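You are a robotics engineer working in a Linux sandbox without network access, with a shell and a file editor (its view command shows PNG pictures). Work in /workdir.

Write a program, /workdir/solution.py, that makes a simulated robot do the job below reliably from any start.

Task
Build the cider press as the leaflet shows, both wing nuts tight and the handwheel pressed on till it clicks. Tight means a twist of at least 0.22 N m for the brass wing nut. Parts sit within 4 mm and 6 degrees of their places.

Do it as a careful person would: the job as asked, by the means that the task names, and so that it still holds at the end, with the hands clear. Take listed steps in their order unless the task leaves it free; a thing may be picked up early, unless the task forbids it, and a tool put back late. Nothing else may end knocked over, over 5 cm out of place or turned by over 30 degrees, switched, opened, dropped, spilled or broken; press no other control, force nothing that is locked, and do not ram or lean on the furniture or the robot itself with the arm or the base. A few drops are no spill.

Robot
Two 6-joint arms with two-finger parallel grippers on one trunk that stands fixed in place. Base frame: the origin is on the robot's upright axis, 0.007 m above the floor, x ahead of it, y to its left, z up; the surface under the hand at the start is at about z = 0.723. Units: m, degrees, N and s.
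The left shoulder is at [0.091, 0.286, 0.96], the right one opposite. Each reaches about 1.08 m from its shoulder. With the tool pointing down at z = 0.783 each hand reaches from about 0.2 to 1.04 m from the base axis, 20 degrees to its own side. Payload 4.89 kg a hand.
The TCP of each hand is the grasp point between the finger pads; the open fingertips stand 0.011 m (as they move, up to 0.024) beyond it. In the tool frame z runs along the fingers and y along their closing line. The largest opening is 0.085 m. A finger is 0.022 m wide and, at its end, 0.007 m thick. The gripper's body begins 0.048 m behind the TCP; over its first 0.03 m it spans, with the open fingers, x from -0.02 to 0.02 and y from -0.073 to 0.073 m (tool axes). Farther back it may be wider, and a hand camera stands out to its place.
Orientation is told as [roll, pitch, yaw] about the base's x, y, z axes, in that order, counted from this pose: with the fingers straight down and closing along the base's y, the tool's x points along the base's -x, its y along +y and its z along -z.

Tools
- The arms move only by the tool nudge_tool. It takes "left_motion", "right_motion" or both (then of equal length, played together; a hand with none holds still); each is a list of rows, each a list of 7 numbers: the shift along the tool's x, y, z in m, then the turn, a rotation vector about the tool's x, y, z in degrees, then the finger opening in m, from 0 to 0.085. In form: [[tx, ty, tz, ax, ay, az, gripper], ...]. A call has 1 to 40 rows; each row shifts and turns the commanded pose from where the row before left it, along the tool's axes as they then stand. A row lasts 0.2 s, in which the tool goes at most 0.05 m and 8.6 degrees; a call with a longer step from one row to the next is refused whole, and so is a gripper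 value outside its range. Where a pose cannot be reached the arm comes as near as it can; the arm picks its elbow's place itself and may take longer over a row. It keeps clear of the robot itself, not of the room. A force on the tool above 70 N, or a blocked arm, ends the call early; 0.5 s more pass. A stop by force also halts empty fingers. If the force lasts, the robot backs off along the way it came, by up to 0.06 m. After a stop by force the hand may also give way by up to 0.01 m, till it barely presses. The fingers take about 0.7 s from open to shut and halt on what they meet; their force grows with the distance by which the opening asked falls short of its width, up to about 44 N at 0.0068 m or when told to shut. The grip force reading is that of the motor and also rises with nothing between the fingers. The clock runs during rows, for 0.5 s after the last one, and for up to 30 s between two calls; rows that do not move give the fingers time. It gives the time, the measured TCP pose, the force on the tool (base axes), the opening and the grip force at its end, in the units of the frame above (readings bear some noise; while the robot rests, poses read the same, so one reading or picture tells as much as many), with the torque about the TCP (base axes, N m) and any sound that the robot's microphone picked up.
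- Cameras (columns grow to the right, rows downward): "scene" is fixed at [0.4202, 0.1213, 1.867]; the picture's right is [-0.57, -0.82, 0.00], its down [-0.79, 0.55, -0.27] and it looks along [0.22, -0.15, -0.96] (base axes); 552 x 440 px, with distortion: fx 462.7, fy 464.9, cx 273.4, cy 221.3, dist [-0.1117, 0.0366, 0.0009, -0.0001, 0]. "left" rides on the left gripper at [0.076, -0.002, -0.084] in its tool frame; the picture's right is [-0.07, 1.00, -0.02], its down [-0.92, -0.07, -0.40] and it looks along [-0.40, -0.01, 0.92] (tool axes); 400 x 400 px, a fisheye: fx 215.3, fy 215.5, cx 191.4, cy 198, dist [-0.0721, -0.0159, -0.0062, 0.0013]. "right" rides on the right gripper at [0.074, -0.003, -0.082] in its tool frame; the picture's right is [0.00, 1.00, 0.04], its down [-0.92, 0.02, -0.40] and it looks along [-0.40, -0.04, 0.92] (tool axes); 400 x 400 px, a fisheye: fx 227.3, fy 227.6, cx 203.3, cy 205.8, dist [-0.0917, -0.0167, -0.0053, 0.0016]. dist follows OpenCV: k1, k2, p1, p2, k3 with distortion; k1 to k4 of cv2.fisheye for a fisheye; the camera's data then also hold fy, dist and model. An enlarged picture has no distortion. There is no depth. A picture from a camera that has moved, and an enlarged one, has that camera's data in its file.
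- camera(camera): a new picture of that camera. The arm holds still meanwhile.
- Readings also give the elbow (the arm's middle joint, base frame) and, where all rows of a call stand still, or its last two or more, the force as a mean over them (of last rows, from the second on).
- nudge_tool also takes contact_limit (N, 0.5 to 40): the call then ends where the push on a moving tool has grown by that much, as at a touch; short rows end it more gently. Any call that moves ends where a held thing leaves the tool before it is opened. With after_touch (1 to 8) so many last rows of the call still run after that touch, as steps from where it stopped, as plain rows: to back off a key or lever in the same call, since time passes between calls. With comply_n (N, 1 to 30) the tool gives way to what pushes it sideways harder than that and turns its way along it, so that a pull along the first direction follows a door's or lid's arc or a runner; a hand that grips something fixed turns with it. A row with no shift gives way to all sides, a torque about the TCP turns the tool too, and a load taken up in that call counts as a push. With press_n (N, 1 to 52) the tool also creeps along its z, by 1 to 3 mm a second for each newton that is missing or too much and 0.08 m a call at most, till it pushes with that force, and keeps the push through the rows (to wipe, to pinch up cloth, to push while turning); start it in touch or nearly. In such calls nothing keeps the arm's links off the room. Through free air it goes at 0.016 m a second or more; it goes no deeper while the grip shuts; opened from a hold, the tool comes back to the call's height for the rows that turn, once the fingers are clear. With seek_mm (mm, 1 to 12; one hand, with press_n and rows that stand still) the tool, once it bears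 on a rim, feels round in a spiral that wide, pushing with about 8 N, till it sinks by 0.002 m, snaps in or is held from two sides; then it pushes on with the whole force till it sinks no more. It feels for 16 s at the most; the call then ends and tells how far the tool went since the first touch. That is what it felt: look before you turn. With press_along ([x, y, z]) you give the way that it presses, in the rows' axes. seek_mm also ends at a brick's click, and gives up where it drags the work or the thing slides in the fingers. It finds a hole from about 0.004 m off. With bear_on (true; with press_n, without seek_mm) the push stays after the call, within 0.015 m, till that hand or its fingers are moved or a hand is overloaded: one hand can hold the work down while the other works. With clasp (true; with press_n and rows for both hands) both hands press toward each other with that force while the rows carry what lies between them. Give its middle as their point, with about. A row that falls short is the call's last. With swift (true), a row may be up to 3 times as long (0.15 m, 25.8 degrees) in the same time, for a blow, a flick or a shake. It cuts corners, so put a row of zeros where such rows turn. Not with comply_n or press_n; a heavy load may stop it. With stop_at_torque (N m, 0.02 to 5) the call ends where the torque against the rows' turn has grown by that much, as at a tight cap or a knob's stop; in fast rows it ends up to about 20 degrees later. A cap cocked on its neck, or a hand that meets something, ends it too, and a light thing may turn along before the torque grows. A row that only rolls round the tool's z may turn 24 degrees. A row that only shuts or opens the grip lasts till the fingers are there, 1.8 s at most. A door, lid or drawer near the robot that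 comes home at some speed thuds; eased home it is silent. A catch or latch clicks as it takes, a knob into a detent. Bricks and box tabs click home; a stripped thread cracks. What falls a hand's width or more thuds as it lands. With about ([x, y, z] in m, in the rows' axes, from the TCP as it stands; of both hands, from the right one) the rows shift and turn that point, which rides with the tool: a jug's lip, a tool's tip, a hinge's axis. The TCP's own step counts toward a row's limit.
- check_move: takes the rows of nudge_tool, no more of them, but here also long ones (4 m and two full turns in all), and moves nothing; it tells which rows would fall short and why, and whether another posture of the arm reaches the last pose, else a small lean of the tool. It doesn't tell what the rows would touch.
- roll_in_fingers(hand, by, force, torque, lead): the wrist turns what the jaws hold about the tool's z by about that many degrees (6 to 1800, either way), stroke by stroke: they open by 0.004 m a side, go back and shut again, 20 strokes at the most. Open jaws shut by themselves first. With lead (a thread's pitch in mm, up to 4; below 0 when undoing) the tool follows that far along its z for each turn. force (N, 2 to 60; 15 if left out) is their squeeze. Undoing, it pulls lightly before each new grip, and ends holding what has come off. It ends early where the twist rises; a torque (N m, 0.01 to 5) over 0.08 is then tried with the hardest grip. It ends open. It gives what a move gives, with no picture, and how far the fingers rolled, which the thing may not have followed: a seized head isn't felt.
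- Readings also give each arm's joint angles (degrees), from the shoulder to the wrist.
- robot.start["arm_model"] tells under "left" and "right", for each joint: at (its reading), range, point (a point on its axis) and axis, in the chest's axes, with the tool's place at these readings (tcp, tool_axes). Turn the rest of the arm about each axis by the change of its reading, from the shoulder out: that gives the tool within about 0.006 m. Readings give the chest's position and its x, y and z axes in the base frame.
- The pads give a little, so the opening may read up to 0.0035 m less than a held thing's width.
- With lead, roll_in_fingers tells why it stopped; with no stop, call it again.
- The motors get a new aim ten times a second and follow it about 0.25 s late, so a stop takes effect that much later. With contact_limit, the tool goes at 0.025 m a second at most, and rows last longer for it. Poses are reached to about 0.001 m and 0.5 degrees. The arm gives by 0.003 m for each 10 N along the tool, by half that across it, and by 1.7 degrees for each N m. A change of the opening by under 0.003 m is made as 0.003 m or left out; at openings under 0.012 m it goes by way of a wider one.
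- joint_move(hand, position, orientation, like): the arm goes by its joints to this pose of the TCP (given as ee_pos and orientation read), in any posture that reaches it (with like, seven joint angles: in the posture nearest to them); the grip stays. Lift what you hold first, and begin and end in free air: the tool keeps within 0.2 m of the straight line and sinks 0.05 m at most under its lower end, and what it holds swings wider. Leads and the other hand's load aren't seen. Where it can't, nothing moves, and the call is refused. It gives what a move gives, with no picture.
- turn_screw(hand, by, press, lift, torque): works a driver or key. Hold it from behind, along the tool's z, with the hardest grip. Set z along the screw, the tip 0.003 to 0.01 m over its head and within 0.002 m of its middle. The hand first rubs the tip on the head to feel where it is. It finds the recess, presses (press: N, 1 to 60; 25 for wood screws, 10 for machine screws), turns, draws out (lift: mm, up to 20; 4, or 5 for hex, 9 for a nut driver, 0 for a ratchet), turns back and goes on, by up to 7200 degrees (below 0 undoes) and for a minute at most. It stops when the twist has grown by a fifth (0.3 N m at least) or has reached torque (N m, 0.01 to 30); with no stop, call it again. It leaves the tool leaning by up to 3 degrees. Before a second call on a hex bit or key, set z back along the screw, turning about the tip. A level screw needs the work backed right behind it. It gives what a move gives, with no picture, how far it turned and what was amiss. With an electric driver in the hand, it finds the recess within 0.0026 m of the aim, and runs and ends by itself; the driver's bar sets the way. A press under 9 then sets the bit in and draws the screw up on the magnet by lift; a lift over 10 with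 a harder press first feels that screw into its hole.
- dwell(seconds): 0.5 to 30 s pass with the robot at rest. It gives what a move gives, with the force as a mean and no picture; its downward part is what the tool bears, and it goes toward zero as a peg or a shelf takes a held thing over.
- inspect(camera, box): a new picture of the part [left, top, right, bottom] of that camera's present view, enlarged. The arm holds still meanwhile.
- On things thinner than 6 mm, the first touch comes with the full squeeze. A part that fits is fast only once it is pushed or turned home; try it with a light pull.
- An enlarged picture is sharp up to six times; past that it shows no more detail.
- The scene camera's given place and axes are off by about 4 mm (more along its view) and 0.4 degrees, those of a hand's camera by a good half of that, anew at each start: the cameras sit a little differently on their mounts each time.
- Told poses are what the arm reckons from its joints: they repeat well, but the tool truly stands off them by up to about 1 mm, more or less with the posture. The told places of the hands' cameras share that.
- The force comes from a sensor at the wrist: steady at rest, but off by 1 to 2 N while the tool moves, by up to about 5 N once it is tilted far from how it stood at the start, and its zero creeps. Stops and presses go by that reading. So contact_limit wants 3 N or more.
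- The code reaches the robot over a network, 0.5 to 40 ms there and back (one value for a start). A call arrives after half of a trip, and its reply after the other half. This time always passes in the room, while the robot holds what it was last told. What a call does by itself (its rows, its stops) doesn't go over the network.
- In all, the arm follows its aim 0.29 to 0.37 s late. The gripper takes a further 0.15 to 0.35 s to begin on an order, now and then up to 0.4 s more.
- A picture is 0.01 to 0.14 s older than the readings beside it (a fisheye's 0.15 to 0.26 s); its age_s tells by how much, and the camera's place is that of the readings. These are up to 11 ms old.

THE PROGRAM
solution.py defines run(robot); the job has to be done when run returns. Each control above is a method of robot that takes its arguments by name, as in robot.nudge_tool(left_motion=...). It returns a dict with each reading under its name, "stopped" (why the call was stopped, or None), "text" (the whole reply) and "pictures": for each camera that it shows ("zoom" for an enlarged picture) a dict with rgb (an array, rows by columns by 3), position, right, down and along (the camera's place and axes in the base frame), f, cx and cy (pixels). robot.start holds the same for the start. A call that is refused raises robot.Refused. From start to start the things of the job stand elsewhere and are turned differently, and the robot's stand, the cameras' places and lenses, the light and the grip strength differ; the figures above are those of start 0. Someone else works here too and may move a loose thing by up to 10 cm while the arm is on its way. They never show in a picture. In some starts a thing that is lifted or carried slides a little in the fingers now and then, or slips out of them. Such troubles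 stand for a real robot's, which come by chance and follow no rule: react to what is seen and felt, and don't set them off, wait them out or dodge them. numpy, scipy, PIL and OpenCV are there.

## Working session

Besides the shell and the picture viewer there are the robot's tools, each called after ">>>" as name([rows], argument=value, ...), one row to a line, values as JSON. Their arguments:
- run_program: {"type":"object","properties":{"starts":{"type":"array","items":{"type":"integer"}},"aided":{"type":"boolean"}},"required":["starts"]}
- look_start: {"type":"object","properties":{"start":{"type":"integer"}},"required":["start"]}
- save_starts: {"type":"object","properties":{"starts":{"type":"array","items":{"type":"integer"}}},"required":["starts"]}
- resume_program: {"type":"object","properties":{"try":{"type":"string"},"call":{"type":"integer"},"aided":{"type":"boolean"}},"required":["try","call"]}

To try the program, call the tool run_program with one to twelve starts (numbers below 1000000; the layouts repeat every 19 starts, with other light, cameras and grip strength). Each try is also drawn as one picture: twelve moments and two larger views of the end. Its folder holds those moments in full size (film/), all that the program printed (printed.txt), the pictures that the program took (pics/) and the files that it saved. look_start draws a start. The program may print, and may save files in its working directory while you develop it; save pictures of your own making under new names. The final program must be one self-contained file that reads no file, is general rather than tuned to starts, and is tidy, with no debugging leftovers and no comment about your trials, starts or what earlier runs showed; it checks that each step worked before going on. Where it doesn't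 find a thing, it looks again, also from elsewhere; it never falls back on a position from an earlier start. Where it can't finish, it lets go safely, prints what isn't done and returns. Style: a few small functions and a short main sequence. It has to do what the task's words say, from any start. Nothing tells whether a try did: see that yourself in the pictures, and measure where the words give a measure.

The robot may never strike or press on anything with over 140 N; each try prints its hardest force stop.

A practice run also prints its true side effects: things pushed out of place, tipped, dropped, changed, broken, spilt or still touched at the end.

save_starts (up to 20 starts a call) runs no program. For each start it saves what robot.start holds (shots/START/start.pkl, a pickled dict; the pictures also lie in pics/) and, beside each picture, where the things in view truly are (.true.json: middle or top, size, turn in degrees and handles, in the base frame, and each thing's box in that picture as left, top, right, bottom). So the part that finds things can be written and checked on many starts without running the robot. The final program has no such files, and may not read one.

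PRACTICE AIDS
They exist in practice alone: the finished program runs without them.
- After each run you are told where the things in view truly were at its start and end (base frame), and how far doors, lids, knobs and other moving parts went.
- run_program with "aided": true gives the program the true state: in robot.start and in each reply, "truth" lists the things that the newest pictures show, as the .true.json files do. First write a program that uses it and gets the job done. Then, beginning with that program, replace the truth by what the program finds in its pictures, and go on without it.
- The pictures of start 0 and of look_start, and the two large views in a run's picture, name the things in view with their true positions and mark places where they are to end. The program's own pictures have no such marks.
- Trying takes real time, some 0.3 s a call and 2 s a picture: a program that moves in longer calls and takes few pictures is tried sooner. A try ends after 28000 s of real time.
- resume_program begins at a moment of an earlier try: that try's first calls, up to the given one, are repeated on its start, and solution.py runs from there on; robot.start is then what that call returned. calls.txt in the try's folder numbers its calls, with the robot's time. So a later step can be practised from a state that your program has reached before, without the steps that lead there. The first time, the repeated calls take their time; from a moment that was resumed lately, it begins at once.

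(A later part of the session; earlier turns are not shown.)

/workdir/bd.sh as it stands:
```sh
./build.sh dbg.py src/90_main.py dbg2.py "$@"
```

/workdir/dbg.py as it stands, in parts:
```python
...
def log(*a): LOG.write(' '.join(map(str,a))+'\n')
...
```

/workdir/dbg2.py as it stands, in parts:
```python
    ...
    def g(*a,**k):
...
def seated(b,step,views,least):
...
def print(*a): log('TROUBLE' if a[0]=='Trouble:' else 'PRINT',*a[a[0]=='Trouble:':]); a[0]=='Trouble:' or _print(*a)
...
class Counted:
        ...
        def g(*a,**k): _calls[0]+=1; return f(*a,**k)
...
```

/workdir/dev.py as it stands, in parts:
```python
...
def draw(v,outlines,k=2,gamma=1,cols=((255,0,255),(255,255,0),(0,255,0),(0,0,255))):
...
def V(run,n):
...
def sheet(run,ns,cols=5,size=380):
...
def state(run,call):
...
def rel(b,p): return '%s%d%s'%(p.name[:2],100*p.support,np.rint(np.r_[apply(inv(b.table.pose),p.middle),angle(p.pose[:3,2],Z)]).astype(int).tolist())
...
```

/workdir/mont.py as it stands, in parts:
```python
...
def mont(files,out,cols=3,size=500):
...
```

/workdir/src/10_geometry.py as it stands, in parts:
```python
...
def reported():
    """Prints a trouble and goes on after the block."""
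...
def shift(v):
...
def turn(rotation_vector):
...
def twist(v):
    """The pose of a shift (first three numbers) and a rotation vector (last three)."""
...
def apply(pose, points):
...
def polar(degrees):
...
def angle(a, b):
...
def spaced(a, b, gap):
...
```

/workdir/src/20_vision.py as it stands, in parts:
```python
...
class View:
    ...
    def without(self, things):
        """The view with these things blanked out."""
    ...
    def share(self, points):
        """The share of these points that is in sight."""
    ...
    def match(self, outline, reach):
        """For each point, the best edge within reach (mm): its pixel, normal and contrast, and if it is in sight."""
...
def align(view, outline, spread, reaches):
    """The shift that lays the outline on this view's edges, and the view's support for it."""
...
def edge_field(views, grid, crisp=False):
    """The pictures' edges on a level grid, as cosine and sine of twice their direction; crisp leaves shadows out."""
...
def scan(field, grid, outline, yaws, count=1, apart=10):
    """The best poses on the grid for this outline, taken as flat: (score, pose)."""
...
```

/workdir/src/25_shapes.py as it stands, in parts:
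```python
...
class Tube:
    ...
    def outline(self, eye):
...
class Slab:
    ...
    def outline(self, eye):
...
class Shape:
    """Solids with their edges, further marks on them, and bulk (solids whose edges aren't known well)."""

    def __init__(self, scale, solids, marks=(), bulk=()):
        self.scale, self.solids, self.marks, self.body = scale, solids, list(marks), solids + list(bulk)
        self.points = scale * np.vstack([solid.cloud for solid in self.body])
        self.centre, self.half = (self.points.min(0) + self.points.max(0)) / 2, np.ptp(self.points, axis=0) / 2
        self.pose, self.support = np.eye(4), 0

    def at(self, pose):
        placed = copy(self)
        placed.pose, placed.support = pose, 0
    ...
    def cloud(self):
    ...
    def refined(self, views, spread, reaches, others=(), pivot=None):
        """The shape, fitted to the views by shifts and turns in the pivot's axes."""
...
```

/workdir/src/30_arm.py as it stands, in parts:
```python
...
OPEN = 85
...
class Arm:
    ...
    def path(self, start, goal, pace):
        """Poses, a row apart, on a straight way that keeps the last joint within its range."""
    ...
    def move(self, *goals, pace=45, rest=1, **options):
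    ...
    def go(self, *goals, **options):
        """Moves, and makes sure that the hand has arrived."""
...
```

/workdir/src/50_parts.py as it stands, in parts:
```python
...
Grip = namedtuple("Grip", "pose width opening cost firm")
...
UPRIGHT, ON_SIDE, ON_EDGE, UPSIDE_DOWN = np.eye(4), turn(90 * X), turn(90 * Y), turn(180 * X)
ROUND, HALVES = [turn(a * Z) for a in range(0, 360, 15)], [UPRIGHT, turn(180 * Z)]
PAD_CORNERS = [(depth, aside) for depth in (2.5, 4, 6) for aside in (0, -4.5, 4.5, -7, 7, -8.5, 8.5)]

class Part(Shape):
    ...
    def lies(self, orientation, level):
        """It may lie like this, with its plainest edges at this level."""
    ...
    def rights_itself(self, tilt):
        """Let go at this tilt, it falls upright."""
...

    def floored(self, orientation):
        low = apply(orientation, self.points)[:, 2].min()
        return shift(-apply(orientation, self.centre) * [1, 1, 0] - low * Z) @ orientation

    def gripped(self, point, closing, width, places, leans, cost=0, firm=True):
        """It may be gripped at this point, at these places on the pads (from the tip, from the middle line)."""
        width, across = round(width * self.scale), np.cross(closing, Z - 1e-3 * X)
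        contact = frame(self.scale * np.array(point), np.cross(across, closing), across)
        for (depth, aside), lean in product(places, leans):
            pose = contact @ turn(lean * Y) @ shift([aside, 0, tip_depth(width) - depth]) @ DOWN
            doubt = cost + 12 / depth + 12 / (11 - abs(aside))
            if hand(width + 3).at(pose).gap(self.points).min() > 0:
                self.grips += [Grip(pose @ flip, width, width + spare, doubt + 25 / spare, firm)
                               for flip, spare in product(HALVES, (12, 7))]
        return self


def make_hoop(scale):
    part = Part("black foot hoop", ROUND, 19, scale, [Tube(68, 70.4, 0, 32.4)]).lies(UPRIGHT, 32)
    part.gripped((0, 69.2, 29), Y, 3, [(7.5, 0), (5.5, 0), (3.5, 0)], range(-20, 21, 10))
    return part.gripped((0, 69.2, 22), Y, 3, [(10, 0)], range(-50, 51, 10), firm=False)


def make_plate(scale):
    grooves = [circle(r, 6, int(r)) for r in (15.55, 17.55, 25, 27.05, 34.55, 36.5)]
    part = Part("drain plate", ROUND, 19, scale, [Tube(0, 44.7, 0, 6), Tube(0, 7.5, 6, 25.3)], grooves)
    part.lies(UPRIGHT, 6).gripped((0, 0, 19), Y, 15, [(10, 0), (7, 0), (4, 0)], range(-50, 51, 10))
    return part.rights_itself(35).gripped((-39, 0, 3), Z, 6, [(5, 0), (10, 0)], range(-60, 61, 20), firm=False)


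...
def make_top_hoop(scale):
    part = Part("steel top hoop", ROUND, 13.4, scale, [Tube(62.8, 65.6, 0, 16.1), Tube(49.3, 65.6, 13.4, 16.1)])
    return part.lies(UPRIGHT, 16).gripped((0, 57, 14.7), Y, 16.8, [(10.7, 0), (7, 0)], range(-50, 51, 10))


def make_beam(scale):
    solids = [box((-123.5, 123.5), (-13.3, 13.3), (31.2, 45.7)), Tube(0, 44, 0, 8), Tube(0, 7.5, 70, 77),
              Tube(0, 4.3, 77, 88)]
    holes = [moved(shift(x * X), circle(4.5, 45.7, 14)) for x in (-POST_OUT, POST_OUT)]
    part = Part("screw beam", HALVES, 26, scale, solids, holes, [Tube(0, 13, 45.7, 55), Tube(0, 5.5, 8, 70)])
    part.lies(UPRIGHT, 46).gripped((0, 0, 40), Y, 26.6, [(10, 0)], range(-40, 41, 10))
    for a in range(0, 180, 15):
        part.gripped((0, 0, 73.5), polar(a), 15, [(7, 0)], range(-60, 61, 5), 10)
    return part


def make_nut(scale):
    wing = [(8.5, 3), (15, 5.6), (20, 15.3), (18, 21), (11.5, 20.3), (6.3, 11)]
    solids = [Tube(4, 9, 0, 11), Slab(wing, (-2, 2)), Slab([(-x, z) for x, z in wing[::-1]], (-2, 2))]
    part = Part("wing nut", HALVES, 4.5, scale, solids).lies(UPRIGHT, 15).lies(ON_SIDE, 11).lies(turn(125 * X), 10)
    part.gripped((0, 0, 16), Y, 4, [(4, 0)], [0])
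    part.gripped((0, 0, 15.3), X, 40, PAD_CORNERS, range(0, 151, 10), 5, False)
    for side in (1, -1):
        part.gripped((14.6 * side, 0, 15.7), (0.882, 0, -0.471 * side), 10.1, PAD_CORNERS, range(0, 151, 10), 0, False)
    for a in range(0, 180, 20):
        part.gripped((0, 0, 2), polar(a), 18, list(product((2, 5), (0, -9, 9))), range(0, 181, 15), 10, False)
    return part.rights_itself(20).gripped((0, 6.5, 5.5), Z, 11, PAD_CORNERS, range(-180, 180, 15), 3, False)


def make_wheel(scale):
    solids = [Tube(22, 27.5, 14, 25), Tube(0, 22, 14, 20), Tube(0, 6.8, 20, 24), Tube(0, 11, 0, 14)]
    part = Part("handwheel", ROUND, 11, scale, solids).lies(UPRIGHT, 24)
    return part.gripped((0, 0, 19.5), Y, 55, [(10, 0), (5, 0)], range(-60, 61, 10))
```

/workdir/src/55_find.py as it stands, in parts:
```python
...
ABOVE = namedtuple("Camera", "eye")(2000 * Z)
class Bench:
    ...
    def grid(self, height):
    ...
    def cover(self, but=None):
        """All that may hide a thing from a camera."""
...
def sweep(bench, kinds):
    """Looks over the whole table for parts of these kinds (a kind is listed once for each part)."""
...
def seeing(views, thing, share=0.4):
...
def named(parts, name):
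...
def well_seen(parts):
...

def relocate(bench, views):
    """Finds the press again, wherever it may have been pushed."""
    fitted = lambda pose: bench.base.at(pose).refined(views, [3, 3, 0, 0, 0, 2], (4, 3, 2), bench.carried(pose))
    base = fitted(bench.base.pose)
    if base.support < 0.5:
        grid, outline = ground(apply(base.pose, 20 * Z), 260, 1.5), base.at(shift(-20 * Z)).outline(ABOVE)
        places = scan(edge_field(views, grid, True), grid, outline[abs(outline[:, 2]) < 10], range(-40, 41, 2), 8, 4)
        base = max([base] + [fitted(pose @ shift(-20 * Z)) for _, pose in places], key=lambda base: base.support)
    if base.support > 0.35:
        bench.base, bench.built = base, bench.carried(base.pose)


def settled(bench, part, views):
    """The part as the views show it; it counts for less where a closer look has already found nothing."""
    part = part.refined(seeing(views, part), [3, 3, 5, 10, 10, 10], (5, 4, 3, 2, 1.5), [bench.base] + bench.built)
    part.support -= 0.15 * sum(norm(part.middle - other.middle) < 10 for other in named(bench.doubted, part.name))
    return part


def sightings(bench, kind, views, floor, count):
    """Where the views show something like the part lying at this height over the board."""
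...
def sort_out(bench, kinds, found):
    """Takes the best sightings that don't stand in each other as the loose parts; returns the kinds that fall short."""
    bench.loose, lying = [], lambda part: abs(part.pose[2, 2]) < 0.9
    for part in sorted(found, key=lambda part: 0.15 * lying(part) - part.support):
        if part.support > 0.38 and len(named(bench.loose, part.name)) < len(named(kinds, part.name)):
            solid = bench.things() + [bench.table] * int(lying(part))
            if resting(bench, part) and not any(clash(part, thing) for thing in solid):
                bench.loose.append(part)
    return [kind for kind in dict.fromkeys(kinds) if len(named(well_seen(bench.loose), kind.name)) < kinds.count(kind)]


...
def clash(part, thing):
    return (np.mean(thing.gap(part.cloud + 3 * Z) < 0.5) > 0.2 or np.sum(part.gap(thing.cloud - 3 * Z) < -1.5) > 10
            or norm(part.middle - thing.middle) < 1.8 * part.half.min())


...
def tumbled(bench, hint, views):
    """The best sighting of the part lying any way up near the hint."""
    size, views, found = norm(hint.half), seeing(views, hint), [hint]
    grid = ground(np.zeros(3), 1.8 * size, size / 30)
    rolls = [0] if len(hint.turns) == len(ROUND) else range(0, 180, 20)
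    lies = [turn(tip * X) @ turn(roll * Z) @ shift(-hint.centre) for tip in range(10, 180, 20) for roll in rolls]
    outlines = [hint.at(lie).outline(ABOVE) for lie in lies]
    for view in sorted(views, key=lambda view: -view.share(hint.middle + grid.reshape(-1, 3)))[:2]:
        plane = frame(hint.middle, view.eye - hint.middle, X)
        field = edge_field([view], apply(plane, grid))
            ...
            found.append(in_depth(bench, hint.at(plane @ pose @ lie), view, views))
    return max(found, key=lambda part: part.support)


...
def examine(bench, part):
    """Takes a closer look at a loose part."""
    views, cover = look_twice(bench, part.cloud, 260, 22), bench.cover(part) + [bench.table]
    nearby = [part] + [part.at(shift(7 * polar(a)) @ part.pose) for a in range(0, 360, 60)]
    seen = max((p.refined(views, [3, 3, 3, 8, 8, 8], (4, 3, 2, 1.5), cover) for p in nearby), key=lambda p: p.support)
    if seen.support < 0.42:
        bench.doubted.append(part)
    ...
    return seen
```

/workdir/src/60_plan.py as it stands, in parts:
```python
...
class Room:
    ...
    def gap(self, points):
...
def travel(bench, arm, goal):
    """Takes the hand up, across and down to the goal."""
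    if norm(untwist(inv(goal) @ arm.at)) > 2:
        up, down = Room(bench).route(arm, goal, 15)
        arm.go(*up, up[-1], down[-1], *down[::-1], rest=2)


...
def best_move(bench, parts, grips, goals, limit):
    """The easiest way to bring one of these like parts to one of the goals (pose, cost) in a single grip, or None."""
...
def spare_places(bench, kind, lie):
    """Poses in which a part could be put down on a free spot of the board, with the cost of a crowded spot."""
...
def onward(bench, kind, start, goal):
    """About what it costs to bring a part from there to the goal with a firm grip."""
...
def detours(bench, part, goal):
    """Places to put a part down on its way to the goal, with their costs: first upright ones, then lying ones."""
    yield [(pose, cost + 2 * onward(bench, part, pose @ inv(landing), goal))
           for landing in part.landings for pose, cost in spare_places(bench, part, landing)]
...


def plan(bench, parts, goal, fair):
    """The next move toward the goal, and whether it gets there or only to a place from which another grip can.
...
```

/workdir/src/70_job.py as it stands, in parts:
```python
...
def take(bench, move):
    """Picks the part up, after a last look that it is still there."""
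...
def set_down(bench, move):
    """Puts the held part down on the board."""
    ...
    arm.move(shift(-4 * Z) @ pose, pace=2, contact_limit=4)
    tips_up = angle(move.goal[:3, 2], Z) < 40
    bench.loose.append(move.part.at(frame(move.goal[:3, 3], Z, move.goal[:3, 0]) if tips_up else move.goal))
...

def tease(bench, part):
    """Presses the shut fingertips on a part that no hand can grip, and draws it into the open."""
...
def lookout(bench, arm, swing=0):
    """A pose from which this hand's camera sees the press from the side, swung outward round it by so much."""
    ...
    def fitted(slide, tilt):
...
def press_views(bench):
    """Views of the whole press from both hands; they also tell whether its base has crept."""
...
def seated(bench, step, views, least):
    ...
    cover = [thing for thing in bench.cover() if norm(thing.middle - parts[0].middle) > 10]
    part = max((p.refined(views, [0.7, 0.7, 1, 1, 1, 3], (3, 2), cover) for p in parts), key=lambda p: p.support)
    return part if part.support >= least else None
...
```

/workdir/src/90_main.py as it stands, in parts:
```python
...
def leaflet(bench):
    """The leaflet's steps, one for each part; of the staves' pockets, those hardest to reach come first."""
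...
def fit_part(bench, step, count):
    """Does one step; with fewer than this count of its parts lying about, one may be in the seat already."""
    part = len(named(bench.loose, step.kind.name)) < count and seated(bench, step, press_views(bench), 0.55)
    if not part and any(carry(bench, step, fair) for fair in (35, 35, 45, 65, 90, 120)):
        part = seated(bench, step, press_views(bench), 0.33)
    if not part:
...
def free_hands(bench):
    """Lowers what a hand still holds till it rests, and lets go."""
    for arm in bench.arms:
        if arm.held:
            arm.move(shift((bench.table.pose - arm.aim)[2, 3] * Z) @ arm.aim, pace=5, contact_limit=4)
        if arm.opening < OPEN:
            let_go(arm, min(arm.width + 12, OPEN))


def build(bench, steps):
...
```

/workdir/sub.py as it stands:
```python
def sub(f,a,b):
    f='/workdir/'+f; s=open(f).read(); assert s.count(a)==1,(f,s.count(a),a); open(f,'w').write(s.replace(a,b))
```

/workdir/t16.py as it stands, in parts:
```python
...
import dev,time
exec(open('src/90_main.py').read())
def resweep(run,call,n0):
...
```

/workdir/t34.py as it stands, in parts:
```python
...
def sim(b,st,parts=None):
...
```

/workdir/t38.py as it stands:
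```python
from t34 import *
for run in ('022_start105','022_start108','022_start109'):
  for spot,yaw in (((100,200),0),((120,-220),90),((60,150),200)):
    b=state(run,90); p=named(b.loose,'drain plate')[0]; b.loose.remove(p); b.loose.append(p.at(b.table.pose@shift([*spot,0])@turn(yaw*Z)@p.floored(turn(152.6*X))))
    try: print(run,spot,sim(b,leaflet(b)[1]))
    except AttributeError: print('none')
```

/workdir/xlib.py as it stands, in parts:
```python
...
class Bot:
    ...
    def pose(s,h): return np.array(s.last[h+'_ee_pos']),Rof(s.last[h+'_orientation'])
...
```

```bash
cd /workdir && cat > t39.py <<'EOF'
from dev import *
run='027_start108'; b=state(run,70); views=[V(run,n) for n in range(13,33)]; K=b.K['black foot hoop']
p=K.at(shift([783,565,753]-K.centre)); q=settled(b,p,views); print(rel(b,q),[round(v.share(p.cloud),2) for v in views[:8]])
for floor in (0,-11):
    rest=K.rests[0]; level, grid = shift(-rest.level * Z) @ rest.pose, b.grid(floor + rest.level)
    o=K.at(level).outline(ABOVE); o=o[abs(o[:,2])<8]
    print(floor,len(o),[(round(float(s),2),apply(inv(b.table.pose),P[:3,3]).round().tolist()) for s,P in scan(edge_field([v.without([b.base]) for v in views],grid),grid,o,[0],6)])
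    print([rel(b,settled(b,s,views)) for s in sightings(b,K,[v.without([b.base]) for v in views],floor,5)])
mont([draw(v,q.outline(v),2) for v in views[:4]],'v/m.png',2,560)
EOF
OMP_NUM_THREADS=1 python3 t39.py
```

```text
bl42[73, 447, 18, 3] [np.float32(0.6), np.float32(0.6), np.float32(0.87), np.float32(0.98), np.float32(0.25), np.float32(0.0), np.float32(0.12), np.float32(0.0)]
0 120 [(0.92, [73.0, 448.0, 32.0]), (0.85, [95.0, -347.0, 32.0]), (0.83, [75.0, 457.0, 32.0]), (0.78, [64.0, 447.0, 32.0]), (0.71, [66.0, 456.0, 32.0]), (0.68, [94.0, -338.0, 32.0])]
['bl36[74, 447, 13, 3]', 'bl27[97, -348, 7, 6]', 'bl30[75, 453, 16, 8]', 'bl24[68, 446, 12, 2]', 'bl22[68, 453, 15, 6]']
-11 120 [(0.93, [100.0, -347.0, 21.0]), (0.9, [73.0, 451.0, 21.0]), (0.83, [70.0, 442.0, 21.0]), (0.77, [99.0, -338.0, 21.0]), (0.77, [79.0, 443.0, 21.0]), (0.76, [75.0, 460.0, 21.0])]
['bl31[101, -347, -1, 5]', 'bl35[75, 449, 5, 1]', 'bl27[72, 443, 8, 2]', 'bl26[100, -341, -2, 5]', 'bl36[76, 446, 3, 3]']
```

View /workdir/v/m.png

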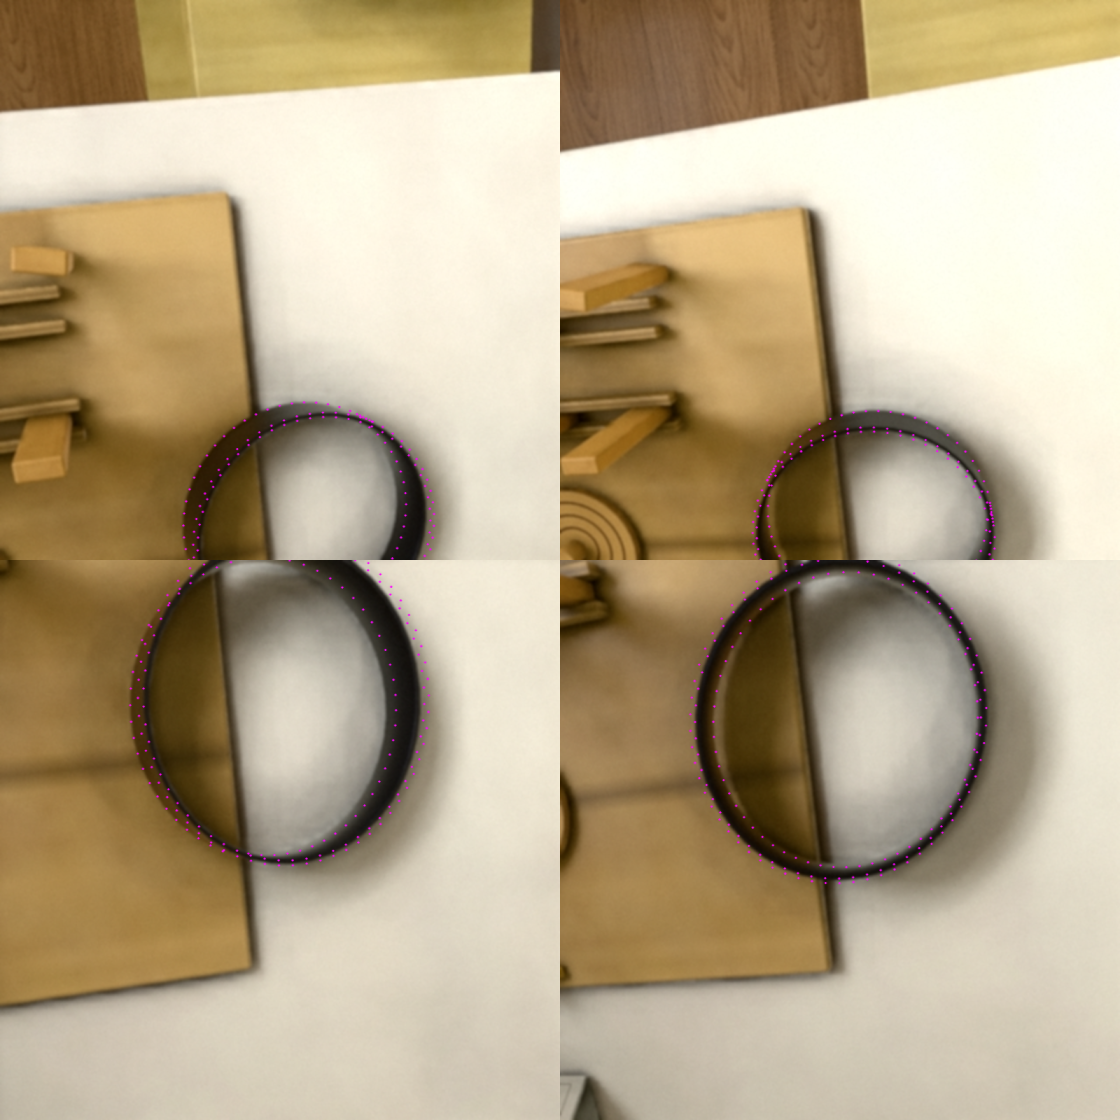

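```bash
cd /workdir && cat > t39.py <<'EOF'
from dev import *
import time
def jostled(part):
    nudges = [np.r_[by * polar(a), tip * polar(a)] for a in range(0, 360, 60) for by, tip in ((7, 0), (0, 7))]
    return [part] + [part.at(shift(part.middle) @ twist(nudge) @ shift(-part.middle) @ part.pose) for nudge in nudges]
for run,n0 in (('027_start108',13),('027_start108',35),('027_start108',57),('027_start108',79),('025_start109',13),('022_start106',13),('022_start106',35),('025_start107',13)):
    b=state(run,70); views=[V(run,n) for n in range(n0,n0+20)]; K=b.K['black foot hoop']
    S=[s for floor in (0,-11) for s in sightings(b,K,[v.without([b.base]) for v in views],floor,5)]
    f=[settled(b,s,views) for s in S]; best=max(f,key=lambda p:p.support); t=time.time()
    j=[settled(b,s,views) for s in jostled(best)]; b2=max(j,key=lambda p:p.support); t=time.time()-t
    b3=max([settled(b,s,views) for s in jostled(b2)],key=lambda p:p.support)
    w=[s.refined(seeing(views,s),[3,3,5,10,10,10],(10,8,6,5,4,3,2,1.5),[b.base]) for s in S]
    print(run,n0,rel(b,best),rel(b,b2),sum(p.support>b2.support-.04 for p in j),rel(b,b3),'%.1fs'%t,'wide',rel(b,max(w,key=lambda p:p.support)),sum(p.support>b2.support-.04 for p in w))
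EOF
OMP_NUM_THREADS=1 python3 t39.py; python3 - <<'EOF'
from dev import *
sheet('027_start102',[86,87,110,111,324,325,326,328,394,395,396,397],4,330)
EOF
```

```text
027_start108 13 bl36[74, 447, 13, 3] bl50[74, 447, 11, 7] 4 bl50[74, 447, 11, 7] 0.7s wide bl49[74, 447, 11, 7] 5
027_start108 35 bl43[72, 447, 18, 3] bl49[73, 447, 11, 7] 2 bl48[73, 447, 11, 7] 0.7s wide bl49[74, 447, 11, 7] 4
027_start108 57 bl46[73, 447, 11, 7] bl47[74, 447, 11, 7] 5 bl47[74, 447, 11, 7] 0.7s wide bl46[74, 447, 11, 7] 6
027_start108 79 bl41[72, 448, 14, 7] bl45[75, 447, 13, 8] 3 bl46[74, 447, 15, 8] 0.7s wide bl45[74, 447, 14, 8] 5
025_start109 13 bl42[63, 450, 15, 4] bl65[64, 448, 11, 7] 6 bl66[64, 448, 11, 7] 0.7s wide bl65[64, 448, 11, 7] 8
022_start106 13 bl46[209, 352, 15, 7] bl67[208, 352, 13, 9] 8 bl69[208, 352, 13, 9] 0.7s wide bl68[208, 352, 13, 9] 5
022_start106 35 bl43[210, 351, 15, 6] bl71[208, 352, 13, 9] 8 bl71[208, 352, 13, 9] 0.6s wide bl71[208, 352, 13, 9] 5
025_start107 13 bl59[86, 431, 13, 1] bl59[86, 431, 13, 1] 7 bl59[86, 431, 13, 1] 0.6s wide bl60[86, 431, 13, 1] 6
```

View /workdir/v/m.png

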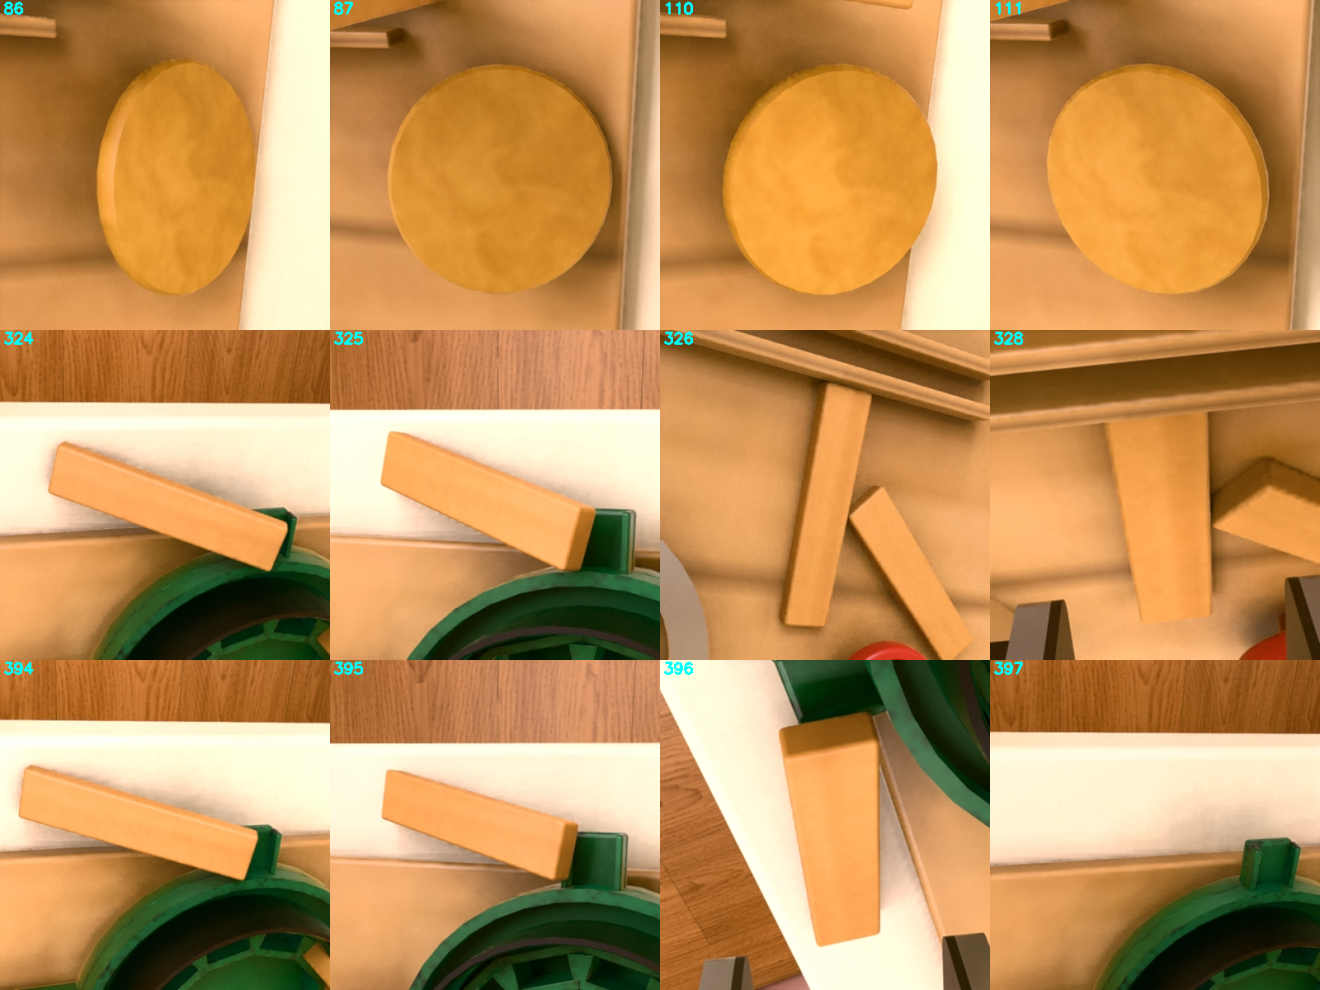

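```bash
cd /workdir && grep -h "seated.*/0.55" runs/0{21,22,27}*/log.txt | awk '{print $3,$5}' | sort | uniq -c | awk '{printf "%s:%s ",$2,substr($3,1,4)}'; echo; grep -h "seated.*/0.[23][35] " runs/0{21,22,27}*/log.txt | sed 's/.*seated [0-9]* //' | awk '{k=$1; for(i=1;i<=NF;i++) if($i=="sup") v=substr($(i+1),1,4); if(!(k in lo)||v<lo[k]) lo[k]=v; s[k]+=v; n[k]++} END{for(k in lo) print k,lo[k],s[k]/n[k],n[k]}'; cat > t40.py <<'EOF'
# support for the NEXT step's (absent) part in the views of each seated check
from t34 import *
import re
for run in ('021_start102','022_start105','022_start108','022_start110'):
    out=[]
    for line in open(f'runs/{run}/log.txt'):
        if line.startswith('STEP'): call=int(line.split('call ')[1].split()[0])
        m=re.match(r'  seated (\d+) .*/0.25',line)
        if m:
            b=state(run,call); steps=leaflet(b); n=len(b.built)
            if n>=18: continue
            views=[V(run,int(m[1])+k) for k in (0,1)]
            for a in b.arms: a.at=lookout(b,a)
            relocate(b,views)
            for v in views: v.pose[:3, 3] -= align(v, b.base.outline(v, b.cover(b.base)), 1.5, (3, 2, 1))[0]
            p=seated(b,steps[n],views,0); b.built.append(p); out.append('%s%d/%d'%(p.name[0],100*p.support,100*seated(b,steps[n+1],views,0).support))
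    print(run,*out,flush=True)
EOF
OMP_NUM_THREADS=1 timeout 560 python3 t40.py
```

```text
black:0.19 black:0.20 black:0.21 black:0.22 black:0.23 black:0.24 black:0.25 oak:sup 
drain 0.77 0.84375 8
oak 0.55 0.735644 101
wing 0.48 0.6325 12
steel 0.64 0.678571 7
screw 0.58 0.615714 7
black 0.49 0.603333 9
handw 0.62 0.66 5
021_start102 b61/20 d87/16 o70/22 o67/29 o61/15 o82/9 o77/16 o72/26 o68/22 o77/22 o57/12 o66/28 o71/25 o72/29 s66/17 s68/26 w44/34 w67/9
022_start105 b63/20 d85/19 o77/23 o80/11 o82/19 o78/33 o67/13 o76/14 o80/14 o72/26 o80/20 o73/18 o68/25 o84/25 s70/21 s62/36 w63/38 w74/10
022_start108 b52/22 d80/31 o72/28 o62/19 o82/11 o78/26 o77/27 o74/16 o82/10 o77/21 o59/15 o78/29 o76/15 o72/23 s67/16 s58/31 w59/38 w67/8
022_start110 b66/16 d86/34 o66/12 o88/5 o76/1 o84/10 o69/20 o74/12 o70/15 o75/12 o65/35 o85/30 o72/23 o84/29 s68/22 s66/35 w69/38 w77/22
```

```bash
cd /workdir && cat > /tmp/p6.py <<'EOF'
import sys; sys.path.insert(0,'/workdir')
from sub import sub
sub('src/90_main.py','''    part = len(named(bench.loose, step.kind.name)) < count and seated(bench, step, press_views(bench), 0.55)''','''    part = len(named(well_seen(bench.loose), step.kind.name)) < count and seated(bench, step, press_views(bench), 0.46)''')
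sub('src/90_main.py','press_views(bench), 0.33)','press_views(bench), 0.36)')
sub('src/50_parts.py','''    def floored(self''','''    def fitted(self, views, others):
        """The part as the views show it near this pose; the edges of a large one are sought farther off."""
        return self.refined(views, [3, 3, 5, 10, 10, 10], spaced(max(np.median(self.half) / 7, 5), 1.5, 1), others)

    def floored(self''')
sub('src/55_find.py','''part.refined(seeing(views, part), [3, 3, 5, 10, 10, 10], (5, 4, 3, 2, 1.5), [bench.base] + bench.built)''','''part.fitted(seeing(views, part), [bench.base] + bench.built)''')
sub('src/55_find.py','''    nearby = [part] + [part.at(shift(7 * polar(a)) @ part.pose) for a in range(0, 360, 60)]
    seen = max((p.refined(views, [3, 3, 3, 8, 8, 8], (4, 3, 2, 1.5), cover) for p in nearby), key=lambda p: p.support)
''','''    nearby = [0 * Z, 10 * Z, -10 * Z, *(7 * polar(np.arange(0, 360, 60)))]
    seen = plainest(part.at(shift(way) @ part.pose).fitted(views, cover) for way in nearby)
''')
sub('src/55_find.py','''def relocate(''','''def plainest(things):
    return max(things, key=lambda thing: thing.support)


def relocate(''')
sub('src/55_find.py','''max([base] + [fitted(pose @ shift(-20 * Z)) for _, pose in places], key=lambda base: base.support)''','''plainest([base] + [fitted(pose @ shift(-20 * Z)) for _, pose in places])''')
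sub('src/55_find.py','''max(found, key=lambda part: part.support)''','''plainest(found)''')
sub('src/70_job.py','''max((p.refined(views, [0.7, 0.7, 1, 1, 1, 3], (3, 2), cover) for p in parts), key=lambda p: p.support)''','''plainest(part.refined(views, [0.7, 0.7, 1, 1, 1, 3], (3, 2), cover) for part in parts)''')
sub('src/55_find.py','''    return (np.mean(thing.gap(part.cloud + 3 * Z) < 0.5) > 0.2 or np.sum(part.gap(thing.cloud - 3 * Z) < -1.5) > 10
            or norm(part.middle - thing.middle) < 1.8 * part.half.min())
''','''    """Whether the two stand in each other, or are the same thing seen at two heights."""
    return (np.mean(thing.gap(part.cloud + 3 * Z) < 0.5) > 0.2 or np.sum(part.gap(thing.cloud - 3 * Z) < -1.5) > 10
            or norm((part.middle - thing.middle) * [1, 1, 0.3]) < 1.8 * part.half.min()
            or thing.points is part.points and np.median(cKDTree(thing.cloud[:, :2]).query(part.cloud[:, :2])[0]) < 5)
''')
sub('src/60_plan.py','''        arm.go(*up, up[-1], down[-1], *down[::-1], rest=2)
''','''        if arm.held:
            arm.go(*up, up[-1], down[-1])
            arm.go(*down[::-1], rest=2, contact_limit=10)
        else:
            arm.go(*up, up[-1], down[-1], *down[::-1], rest=2)
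''')
sub('src/60_plan.py','"""Takes the hand up, across and down to the goal."""','"""Takes the hand up, across and down to the goal; with a part, it feels its way down."""')
sub('src/50_parts.py','''    return part.rights_itself(35).gripped((-39, 0, 3), Z, 6, [(5, 0), (10, 0)], range(-60, 61, 20), firm=False)
''','''    chord = 78 / scale
    short_of_middle = np.sqrt(44.7 ** 2 - chord ** 2 / 4) + 3
    return part.rights_itself(55).gripped((short_of_middle, 0, 3), Y, chord, [(2, 0)], range(-180, 180, 5), firm=False)
''')
sub('src/50_parts.py','Grip(pose @ flip, width, width + spare,','Grip(pose @ flip, width, min(width + spare, OPEN),')
sub('src/70_job.py','angle(move.goal[:3, 2], Z) < 40','move.goal[2, 2] > move.part.landings[-1][2, 2] - 0.01')
EOF
python3 /tmp/p6.py; sed -i 's/range(-180, 180, 5), firm/range(-180, 180, 5), firm/' src/50_parts.py; sed -i 's/for spot,yaw in (((100,200),0),((120,-220),90),((60,150),200)):/for spot,yaw,tilt in (((100,200),0,153),((120,-220),90,153),((60,150),200,153),((50,350),0,180),((100,200),0,180)):/; s/152.6\*X/tilt*X/' t38.py; OMP_NUM_THREADS=1 python3 t38.py; for a in "830 304" "894 329"; do OMP_NUM_THREADS=1 python3 t16.py 027_start102 $a & done; wait
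```

```text
022_start105 (100, 200) drR c34(g9) w78 t33/65 ->dr0[65, -330, 43, 55] | drR c16(g4) w15 t25/30
022_start105 (120, -220) drR c45(g9) w78 t50/65 ->dr0[65, -330, 43, 55] | drR c16(g4) w15 t25/30
022_start105 (60, 150) drL c27(g9) w78 t39/60 ->dr0[65, 330, 43, 55] | drL c16(g4) w15 t25/30
022_start105 (50, 350) drL c35(g9) w78 t65/60 ->dr0[130, 270, 43, 55] | drL c17(g4) w15 t32/30
022_start105 (100, 200) drL c33(g9) w78 t65/62 ->dr0[65, 330, 43, 55] | drL c17(g5) w15 t15/40
022_start108 (100, 200) drL c30(g9) w78 t43/55 ->dr0[130, 270, 44, 55] | drL c15(g4) w15 t25/30
022_start108 (120, -220) drL c41(g9) w78 t50/65 ->dr0[130, 270, 44, 55] | drL c15(g4) w15 t25/30
022_start108 (60, 150) drL c27(g9) w78 t52/50 ->dr0[130, 270, 44, 55] | drL c15(g4) w15 t27/30
022_start108 (50, 350) drL c33(g9) w78 t70/55 ->dr0[130, 270, 44, 55] | drL c15(g4) w15 t25/30
022_start108 (100, 200) drL c33(g9) w78 t65/62 ->dr0[130, 270, 44, 55] | drL c15(g4) w15 t25/30
022_start109 (100, 200) drL c28(g9) w78 t33/66 ->dr0[65, 330, 44, 55] | drL c16(g4) w15 t27/30
022_start109 (120, -220) drR c41(g9) w78 t34/8 ->dr0[65, -330, 15, 153] | drR c40(g9) w78 t34/65 ->dr0[-70, -135, 44, 55] | drL c17(g6) w15 t5/50
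022_start109 (60, 150) drL c28(g9) w78 t52/50 ->dr0[130, 270, 44, 55] | drL c18(g5) w15 t13/50
022_start109 (50, 350) drL c33(g9) w78 t70/55 ->dr0[130, 270, 44, 55] | drL c17(g4) w15 t19/40
022_start109 (100, 200) drL c33(g9) w78 t65/62 ->dr0[65, 330, 44, 55] | drL c16(g4) w15 t27/30
027_start102 34 s 10 of 10 table [0.   0.03 0.  ] 0.35 ['oa85[-129, -48, 8, 71]', 'oa79[22, 294, 12, 99]', 'wi76[-104, 262, 6, 90]', 'oa75[21, 237, 13, 101]', 'wi66[-73, -358, 7, 90]', 'oa61[38, -242, 11, 99]', 'oa52[78, -188, 3, 90]']
027_start102 91 s 10 of 10 table [ 0.01 -0.    0.  ] 0.41 ['oa82[22, 294, 12, 99]', 'oa76[21, 237, 13, 101]', 'wi73[-104, 262, 8, 91]', 'oa72[54, -241, 2, 90]', 'wi67[-73, -357, 6, 89]', 'oa63[-129, -41, 9, 69]', 'oa58[78, -187, 2, 89]']
```

```bash
cd /workdir && cp -r src bak/src027 && cat > /tmp/p7.py <<'EOF'
import sys; sys.path.insert(0,'/workdir')
from sub import sub
sub('src/25_shapes.py','''bulk (solids whose edges aren't known well)."""
''','''bulk (solids whose edges aren't known well)."""
    name = None
''')
sub('src/55_find.py','thing.points is part.points and','thing.name == part.name and')
sub('src/55_find.py','abs(part.pose[2, 2]) < 0.9','part.pose[2, 2] < 0.9')
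sub('src/50_parts.py','''    return part.lies(UPRIGHT, 16).gripped((0, 57, 14.7), Y, 16.8, [(10.7, 0), (7, 0)], range(-50, 51, 10))
''','''    part.lies(UPRIGHT, 16).gripped((0, 57, 14.7), Y, 16.8, [(10.7, 0), (7, 0)], range(-50, 51, 10))
    return part.lies(UPSIDE_DOWN, 8).rights_itself(70).gripped((0, 64.2, 3), Y, 4, PAD_CORNERS, ANY_LEAN, 5, False)
''')
sub('src/50_parts.py','''    return part.gripped((0, 0, 19.5), Y, 55, [(10, 0), (5, 0)], range(-60, 61, 10))
''','''    part.gripped((0, 0, 19.5), Y, 55, [(10, 0), (5, 0)], range(-60, 61, 10))
    return part.lies(UPSIDE_DOWN, 11).rights_itself(70).gripped((0, 0, 17), Y, 55, PAD_CORNERS, ANY_LEAN, 5, False)
''')
sub('src/50_parts.py','''        part.gripped((0, 0, 73.5), polar(a), 15, [(7, 0)], range(-60, 61, 5), 10)
    return part
''','''        part.gripped((0, 0, 73.5), polar(a), 15, [(7, 0)], range(-90, 91, 5), 10)
    return part.rights_itself(35)
''')
sub('src/50_parts.py','[(2, 0)], range(-180, 180, 5), firm=False)','[(2, 0)], ANY_LEAN, 5, False)')
sub('src/50_parts.py','PAD_CORNERS, range(-180, 180, 15), 3, False)','PAD_CORNERS, ANY_LEAN, 3, False)')
sub('src/50_parts.py','PAD_CORNERS = ','ANY_LEAN = range(-180, 180, 10)\nPAD_CORNERS = ')
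sub('src/60_plan.py','cost + 2 * onward(bench, part, pose @ inv(landing), goal))','cost + 2 * onward(bench, part, pose @ inv(landing), goal) + 10 * (1 - landing[2, 2]))')
EOF
python3 /tmp/p7.py; cat > t38.py <<'EOF'
from t34 import *
for run in ('022_start105','022_start109'):
 for name,n,tilts in (('drain plate',1,(153,180)),('steel top hoop',14,(180,180)),('screw beam',15,(135,135)),('handwheel',18,(180,180))):
  for (spot,yaw),tilt in zip((((100,250),0),((80,-220),110)),tilts):
    b=state(run,90 if n==1 else 720); b.loose=[q for q in b.loose if q.name!=name and (n==1 or q.name[0] in 'wh')]; p=b.K[name]; b.built=b.built[:n]; b.loose.append(p.at(b.table.pose@shift([*spot,0])@turn(yaw*Z)@p.floored(turn(tilt*X))))
    try: print(run,spot,sim(b,leaflet(b)[n]),flush=True)
    except AttributeError: print(name,'none')
EOF
OMP_NUM_THREADS=1 timeout 570 python3 t38.py
```

```text
022_start105 (100, 250) drL c39(g14) w78 t33/65 ->dr0[65, 330, 43, 55] | drL c16(g4) w15 t25/30
drain plate none
022_start105 (100, 250) stL c38(g11) w4 t60/50 ->st0[-60, 375, 64, 70] | stL c20(g4) w17 t40/30
022_start105 (80, -220) stR c41(g11) w4 t50/60 ->st0[-60, 375, 64, 70] | stL c19(g4) w17 t40/30
screw beam none
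screw beam none
022_start105 (100, 250) haL c43(g12) w54 t60/50 ->ha0[-60, -375, 25, 70] 7s | haR c18(g4) w54 t40/30
022_start105 (80, -220) haR c39(g12) w54 t60/50 ->ha0[-60, -375, 25, 70] 8s | haR c18(g4) w54 t40/30
022_start109 (100, 250) drL c37(g14) w78 t33/66 ->dr0[65, 330, 44, 55] | drL c16(g4) w15 t27/30
drain plate none
022_start109 (100, 250) stL c36(g11) w4 t60/50 ->st0[-60, 375, 65, 70] | stL c19(g4) w17 t40/30
022_start109 (80, -220) stL c41(g11) w4 t40/70 ->st0[65, 240, 64, 70] | stL c18(g4) w17 t40/30
screw beam none
screw beam none
022_start109 (100, 250) haL c40(g12) w55 t60/50 ->ha0[-60, 375, 25, 70] 5s | haL c18(g4) w55 t40/30
022_start109 (80, -220) haL c46(g12) w55 t60/50 ->ha0[-60, 375, 25, 70] 10s | haL c18(g4) w55 t40/30
```

```bash
cd /workdir && python3 - <<'EOF'
from sub import sub
sub('src/50_parts.py','''range(-90, 91, 5), 10)
    return part.rights_itself(35)
''','''range(-60, 61, 5), 10)
    return part.lies(turn(116 * X), 25).rights_itself(35).gripped((0, 38, 4), Z, 8, [(10, 0)], ANY_LEAN, 10, False)
''')
EOF
sed -i "s/(('drain plate',1,(153,180)),.*handwheel',18,(180,180)))/(('screw beam',15,(116,116)),)/" t38.py; OMP_NUM_THREADS=1 timeout 570 python3 t38.py
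cat > e12.py <<'EOF'
def build(bench,steps):
    kinds=[s.kind for s in steps]; sweep(bench,kinds)
    for n in (1,18,14,15):
        K=steps[n].kind; goal=bench.base.pose@steps[n].seat; log('STEP flip',K.name)
        with reported():
            p=examine(bench,named(bench.loose,K.name)[0])
            m=best_move(bench,[p],[g for g in p.grips if g.firm or n==14],spare_places(bench,p,p.floored(turn({1:105,18:105,14:100,15:70}[n]*X))),200)
            if not m: log('cannot flip'); continue
            take(bench,m); bench.loose.remove(p); set_down(bench,m); bench.loose.pop()
        for rounds in range(3):
          free_hands(bench); sweep(bench,kinds)
          with reported():
            for fair in (35,35,45):
                log('STEP',K.name); p=examine(bench,named(bench.loose,K.name)[0])
                if p.pose[2,2]>.95: break
                m,final=plan(bench,[p],goal,fair)
                if final: break
                if not m: tease(bench,p); continue
                take(bench,m); bench.loose.remove(p); set_down(bench,m)
            break
EOF
./bd.sh e12.py
```

```text
022_start105 (100, 250) scL c36(g14) w8 t28/56 ->sc0[-60, -375, 61, 35] | scR c14(g4) w26 t35/0
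022_start105 (80, -220) scR c32(g14) w8 t28/56 ->sc0[-60, -375, 61, 35] | scR c13(g4) w26 t35/0
022_start109 (100, 250) scL c31(g14) w8 t26/55 ->sc0[-60, 375, 61, 35] | scL c14(g4) w27 t35/0
022_start109 (80, -220) scL c47(g14) w8 t46/64 ->sc0[65, 240, 61, 35] | scL c17(g4) w27 t40/20
```

>>> run_program(starts=[108,105], aided=true)

```text
start 108: the program ran to its end; ended at 823 s after 343 calls; force stops 0; side effects: none; picture: runs/028_start108/film.png
truly, at the start (base frame, m): drain plate middle [0.807, 0.354, 0.752], turned 26.0 degrees; black foot hoop middle [0.783, 0.565, 0.753], turned -46.0 degrees; steel top hoop middle [0.846, -0.224, 0.747], turned 158.0 degrees; screw beam middle [0.879, 0.129, 0.784], turned 104.0 degrees; oak stave middle [0.634, 0.31, 0.79], turned 77.0 degrees; oak stave middle [0.654, 0.358, 0.79], turned 91.0 degrees; oak stave middle [0.626, 0.44, 0.79], turned 81.0 degrees; oak stave middle [0.714, 0.312, 0.79], turned -87.0 degrees; oak stave middle [0.711, 0.362, 0.79], turned 89.0 degrees; oak stave middle [0.708, 0.428, 0.79], turned 93.0 degrees; oak stave middle [0.69, -0.075, 0.79], turned 93.0 degrees; oak stave middle [0.677, -0.142, 0.79], turned 96.0 degrees; oak stave middle [0.659, -0.211, 0.79], turned 91.0 degrees; oak stave middle [0.711, -0.091, 0.79], turned -105.0 degrees; oak stave middle [0.734, -0.14, 0.79], turned 93.0 degrees; oak stave middle [0.736, -0.181, 0.79], turned -86.0 degrees
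truly, at the end (base frame, m): drain plate middle [0.807, 0.384, 0.754], turned -14.0 degrees; black foot hoop middle [0.783, 0.565, 0.753], turned -46.0 degrees; steel top hoop middle [0.846, -0.224, 0.747], turned 158.0 degrees; screw beam middle [0.879, 0.129, 0.784], turned 104.0 degrees; oak stave middle [0.634, 0.31, 0.79], turned 77.0 degrees; oak stave middle [0.654, 0.358, 0.79], turned 91.0 degrees; oak stave middle [0.626, 0.44, 0.79], turned 81.0 degrees; oak stave middle [0.714, 0.312, 0.79], turned -87.0 degrees; oak stave middle [0.711, 0.362, 0.79], turned 89.0 degrees; oak stave middle [0.708, 0.428, 0.79], turned 93.0 degrees; oak stave middle [0.69, -0.075, 0.79], turned 93.0 degrees; oak stave middle [0.677, -0.142, 0.79], turned 96.0 degrees; oak stave middle [0.659, -0.211, 0.79], turned 91.0 degrees; oak stave middle [0.711, -0.091, 0.79], turned -105.0 degrees; oak stave middle [0.734, -0.14, 0.79], turned 93.0 degrees; oak stave middle [0.736, -0.181, 0.79], turned -86.0 degrees
CRASH IndexError('list index out of range')

start 105: the program ran to its end; ended at 520 s after 236 calls; force stops 0; side effects: none; picture: runs/028_start105/film.png
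truly, at the start (base frame, m): drain plate middle [0.897, 0.167, 0.764], turned 54.0 degrees; black foot hoop middle [0.905, 0.365, 0.764], turned 79.0 degrees; steel top hoop middle [0.724, -0.497, 0.756], turned -134.0 degrees; screw beam middle [0.915, -0.052, 0.795], turned 64.0 degrees; oak stave middle [0.724, 0.138, 0.801], turned 84.0 degrees; oak stave middle [0.715, 0.219, 0.801], turned 81.0 degrees; oak stave middle [0.735, 0.251, 0.801], turned 81.0 degrees; oak stave middle [0.757, 0.134, 0.801], turned 75.0 degrees; oak stave middle [0.786, 0.189, 0.801], turned 84.0 degrees; oak stave middle [0.772, 0.249, 0.801], turned 95.0 degrees; oak stave middle [0.685, -0.247, 0.801], turned 87.0 degrees; oak stave middle [0.679, -0.303, 0.801], turned 84.0 degrees; oak stave middle [0.656, -0.355, 0.801], turned 87.0 degrees; oak stave middle [0.741, -0.253, 0.801], turned 84.0 degrees; oak stave middle [0.753, -0.304, 0.801], turned 81.0 degrees; oak stave middle [0.729, -0.385, 0.801], turned -91.0 degrees
truly, at the end (base frame, m): drain plate middle [0.813, 0.231, 0.765], turned 145.0 degrees; black foot hoop middle [0.909, 0.366, 0.764], turned 81.0 degrees; steel top hoop middle [0.724, -0.497, 0.756], turned -134.0 degrees; screw beam middle [0.915, -0.052, 0.795], turned 64.0 degrees; oak stave middle [0.724, 0.138, 0.801], turned 84.0 degrees; oak stave middle [0.715, 0.219, 0.801], turned 81.0 degrees; oak stave middle [0.729, 0.252, 0.801], turned 84.0 degrees; oak stave middle [0.757, 0.134, 0.801], turned 75.0 degrees; oak stave middle [0.78, 0.189, 0.801], turned 84.0 degrees; oak stave middle [0.752, 0.249, 0.798], turned 91.0 degrees; oak stave middle [0.685, -0.247, 0.801], turned 87.0 degrees; oak stave middle [0.679, -0.303, 0.801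], turned 84.0 degrees; oak stave middle [0.656, -0.355, 0.801], turned 87.0 degrees; oak stave middle [0.741, -0.253, 0.801], turned 84.0 degrees; oak stave middle [0.753, -0.304, 0.801], turned 81.0 degrees; oak stave middle [0.729, -0.385, 0.801], turned -91.0 degrees
CRASH IndexError('list index out of range')
```

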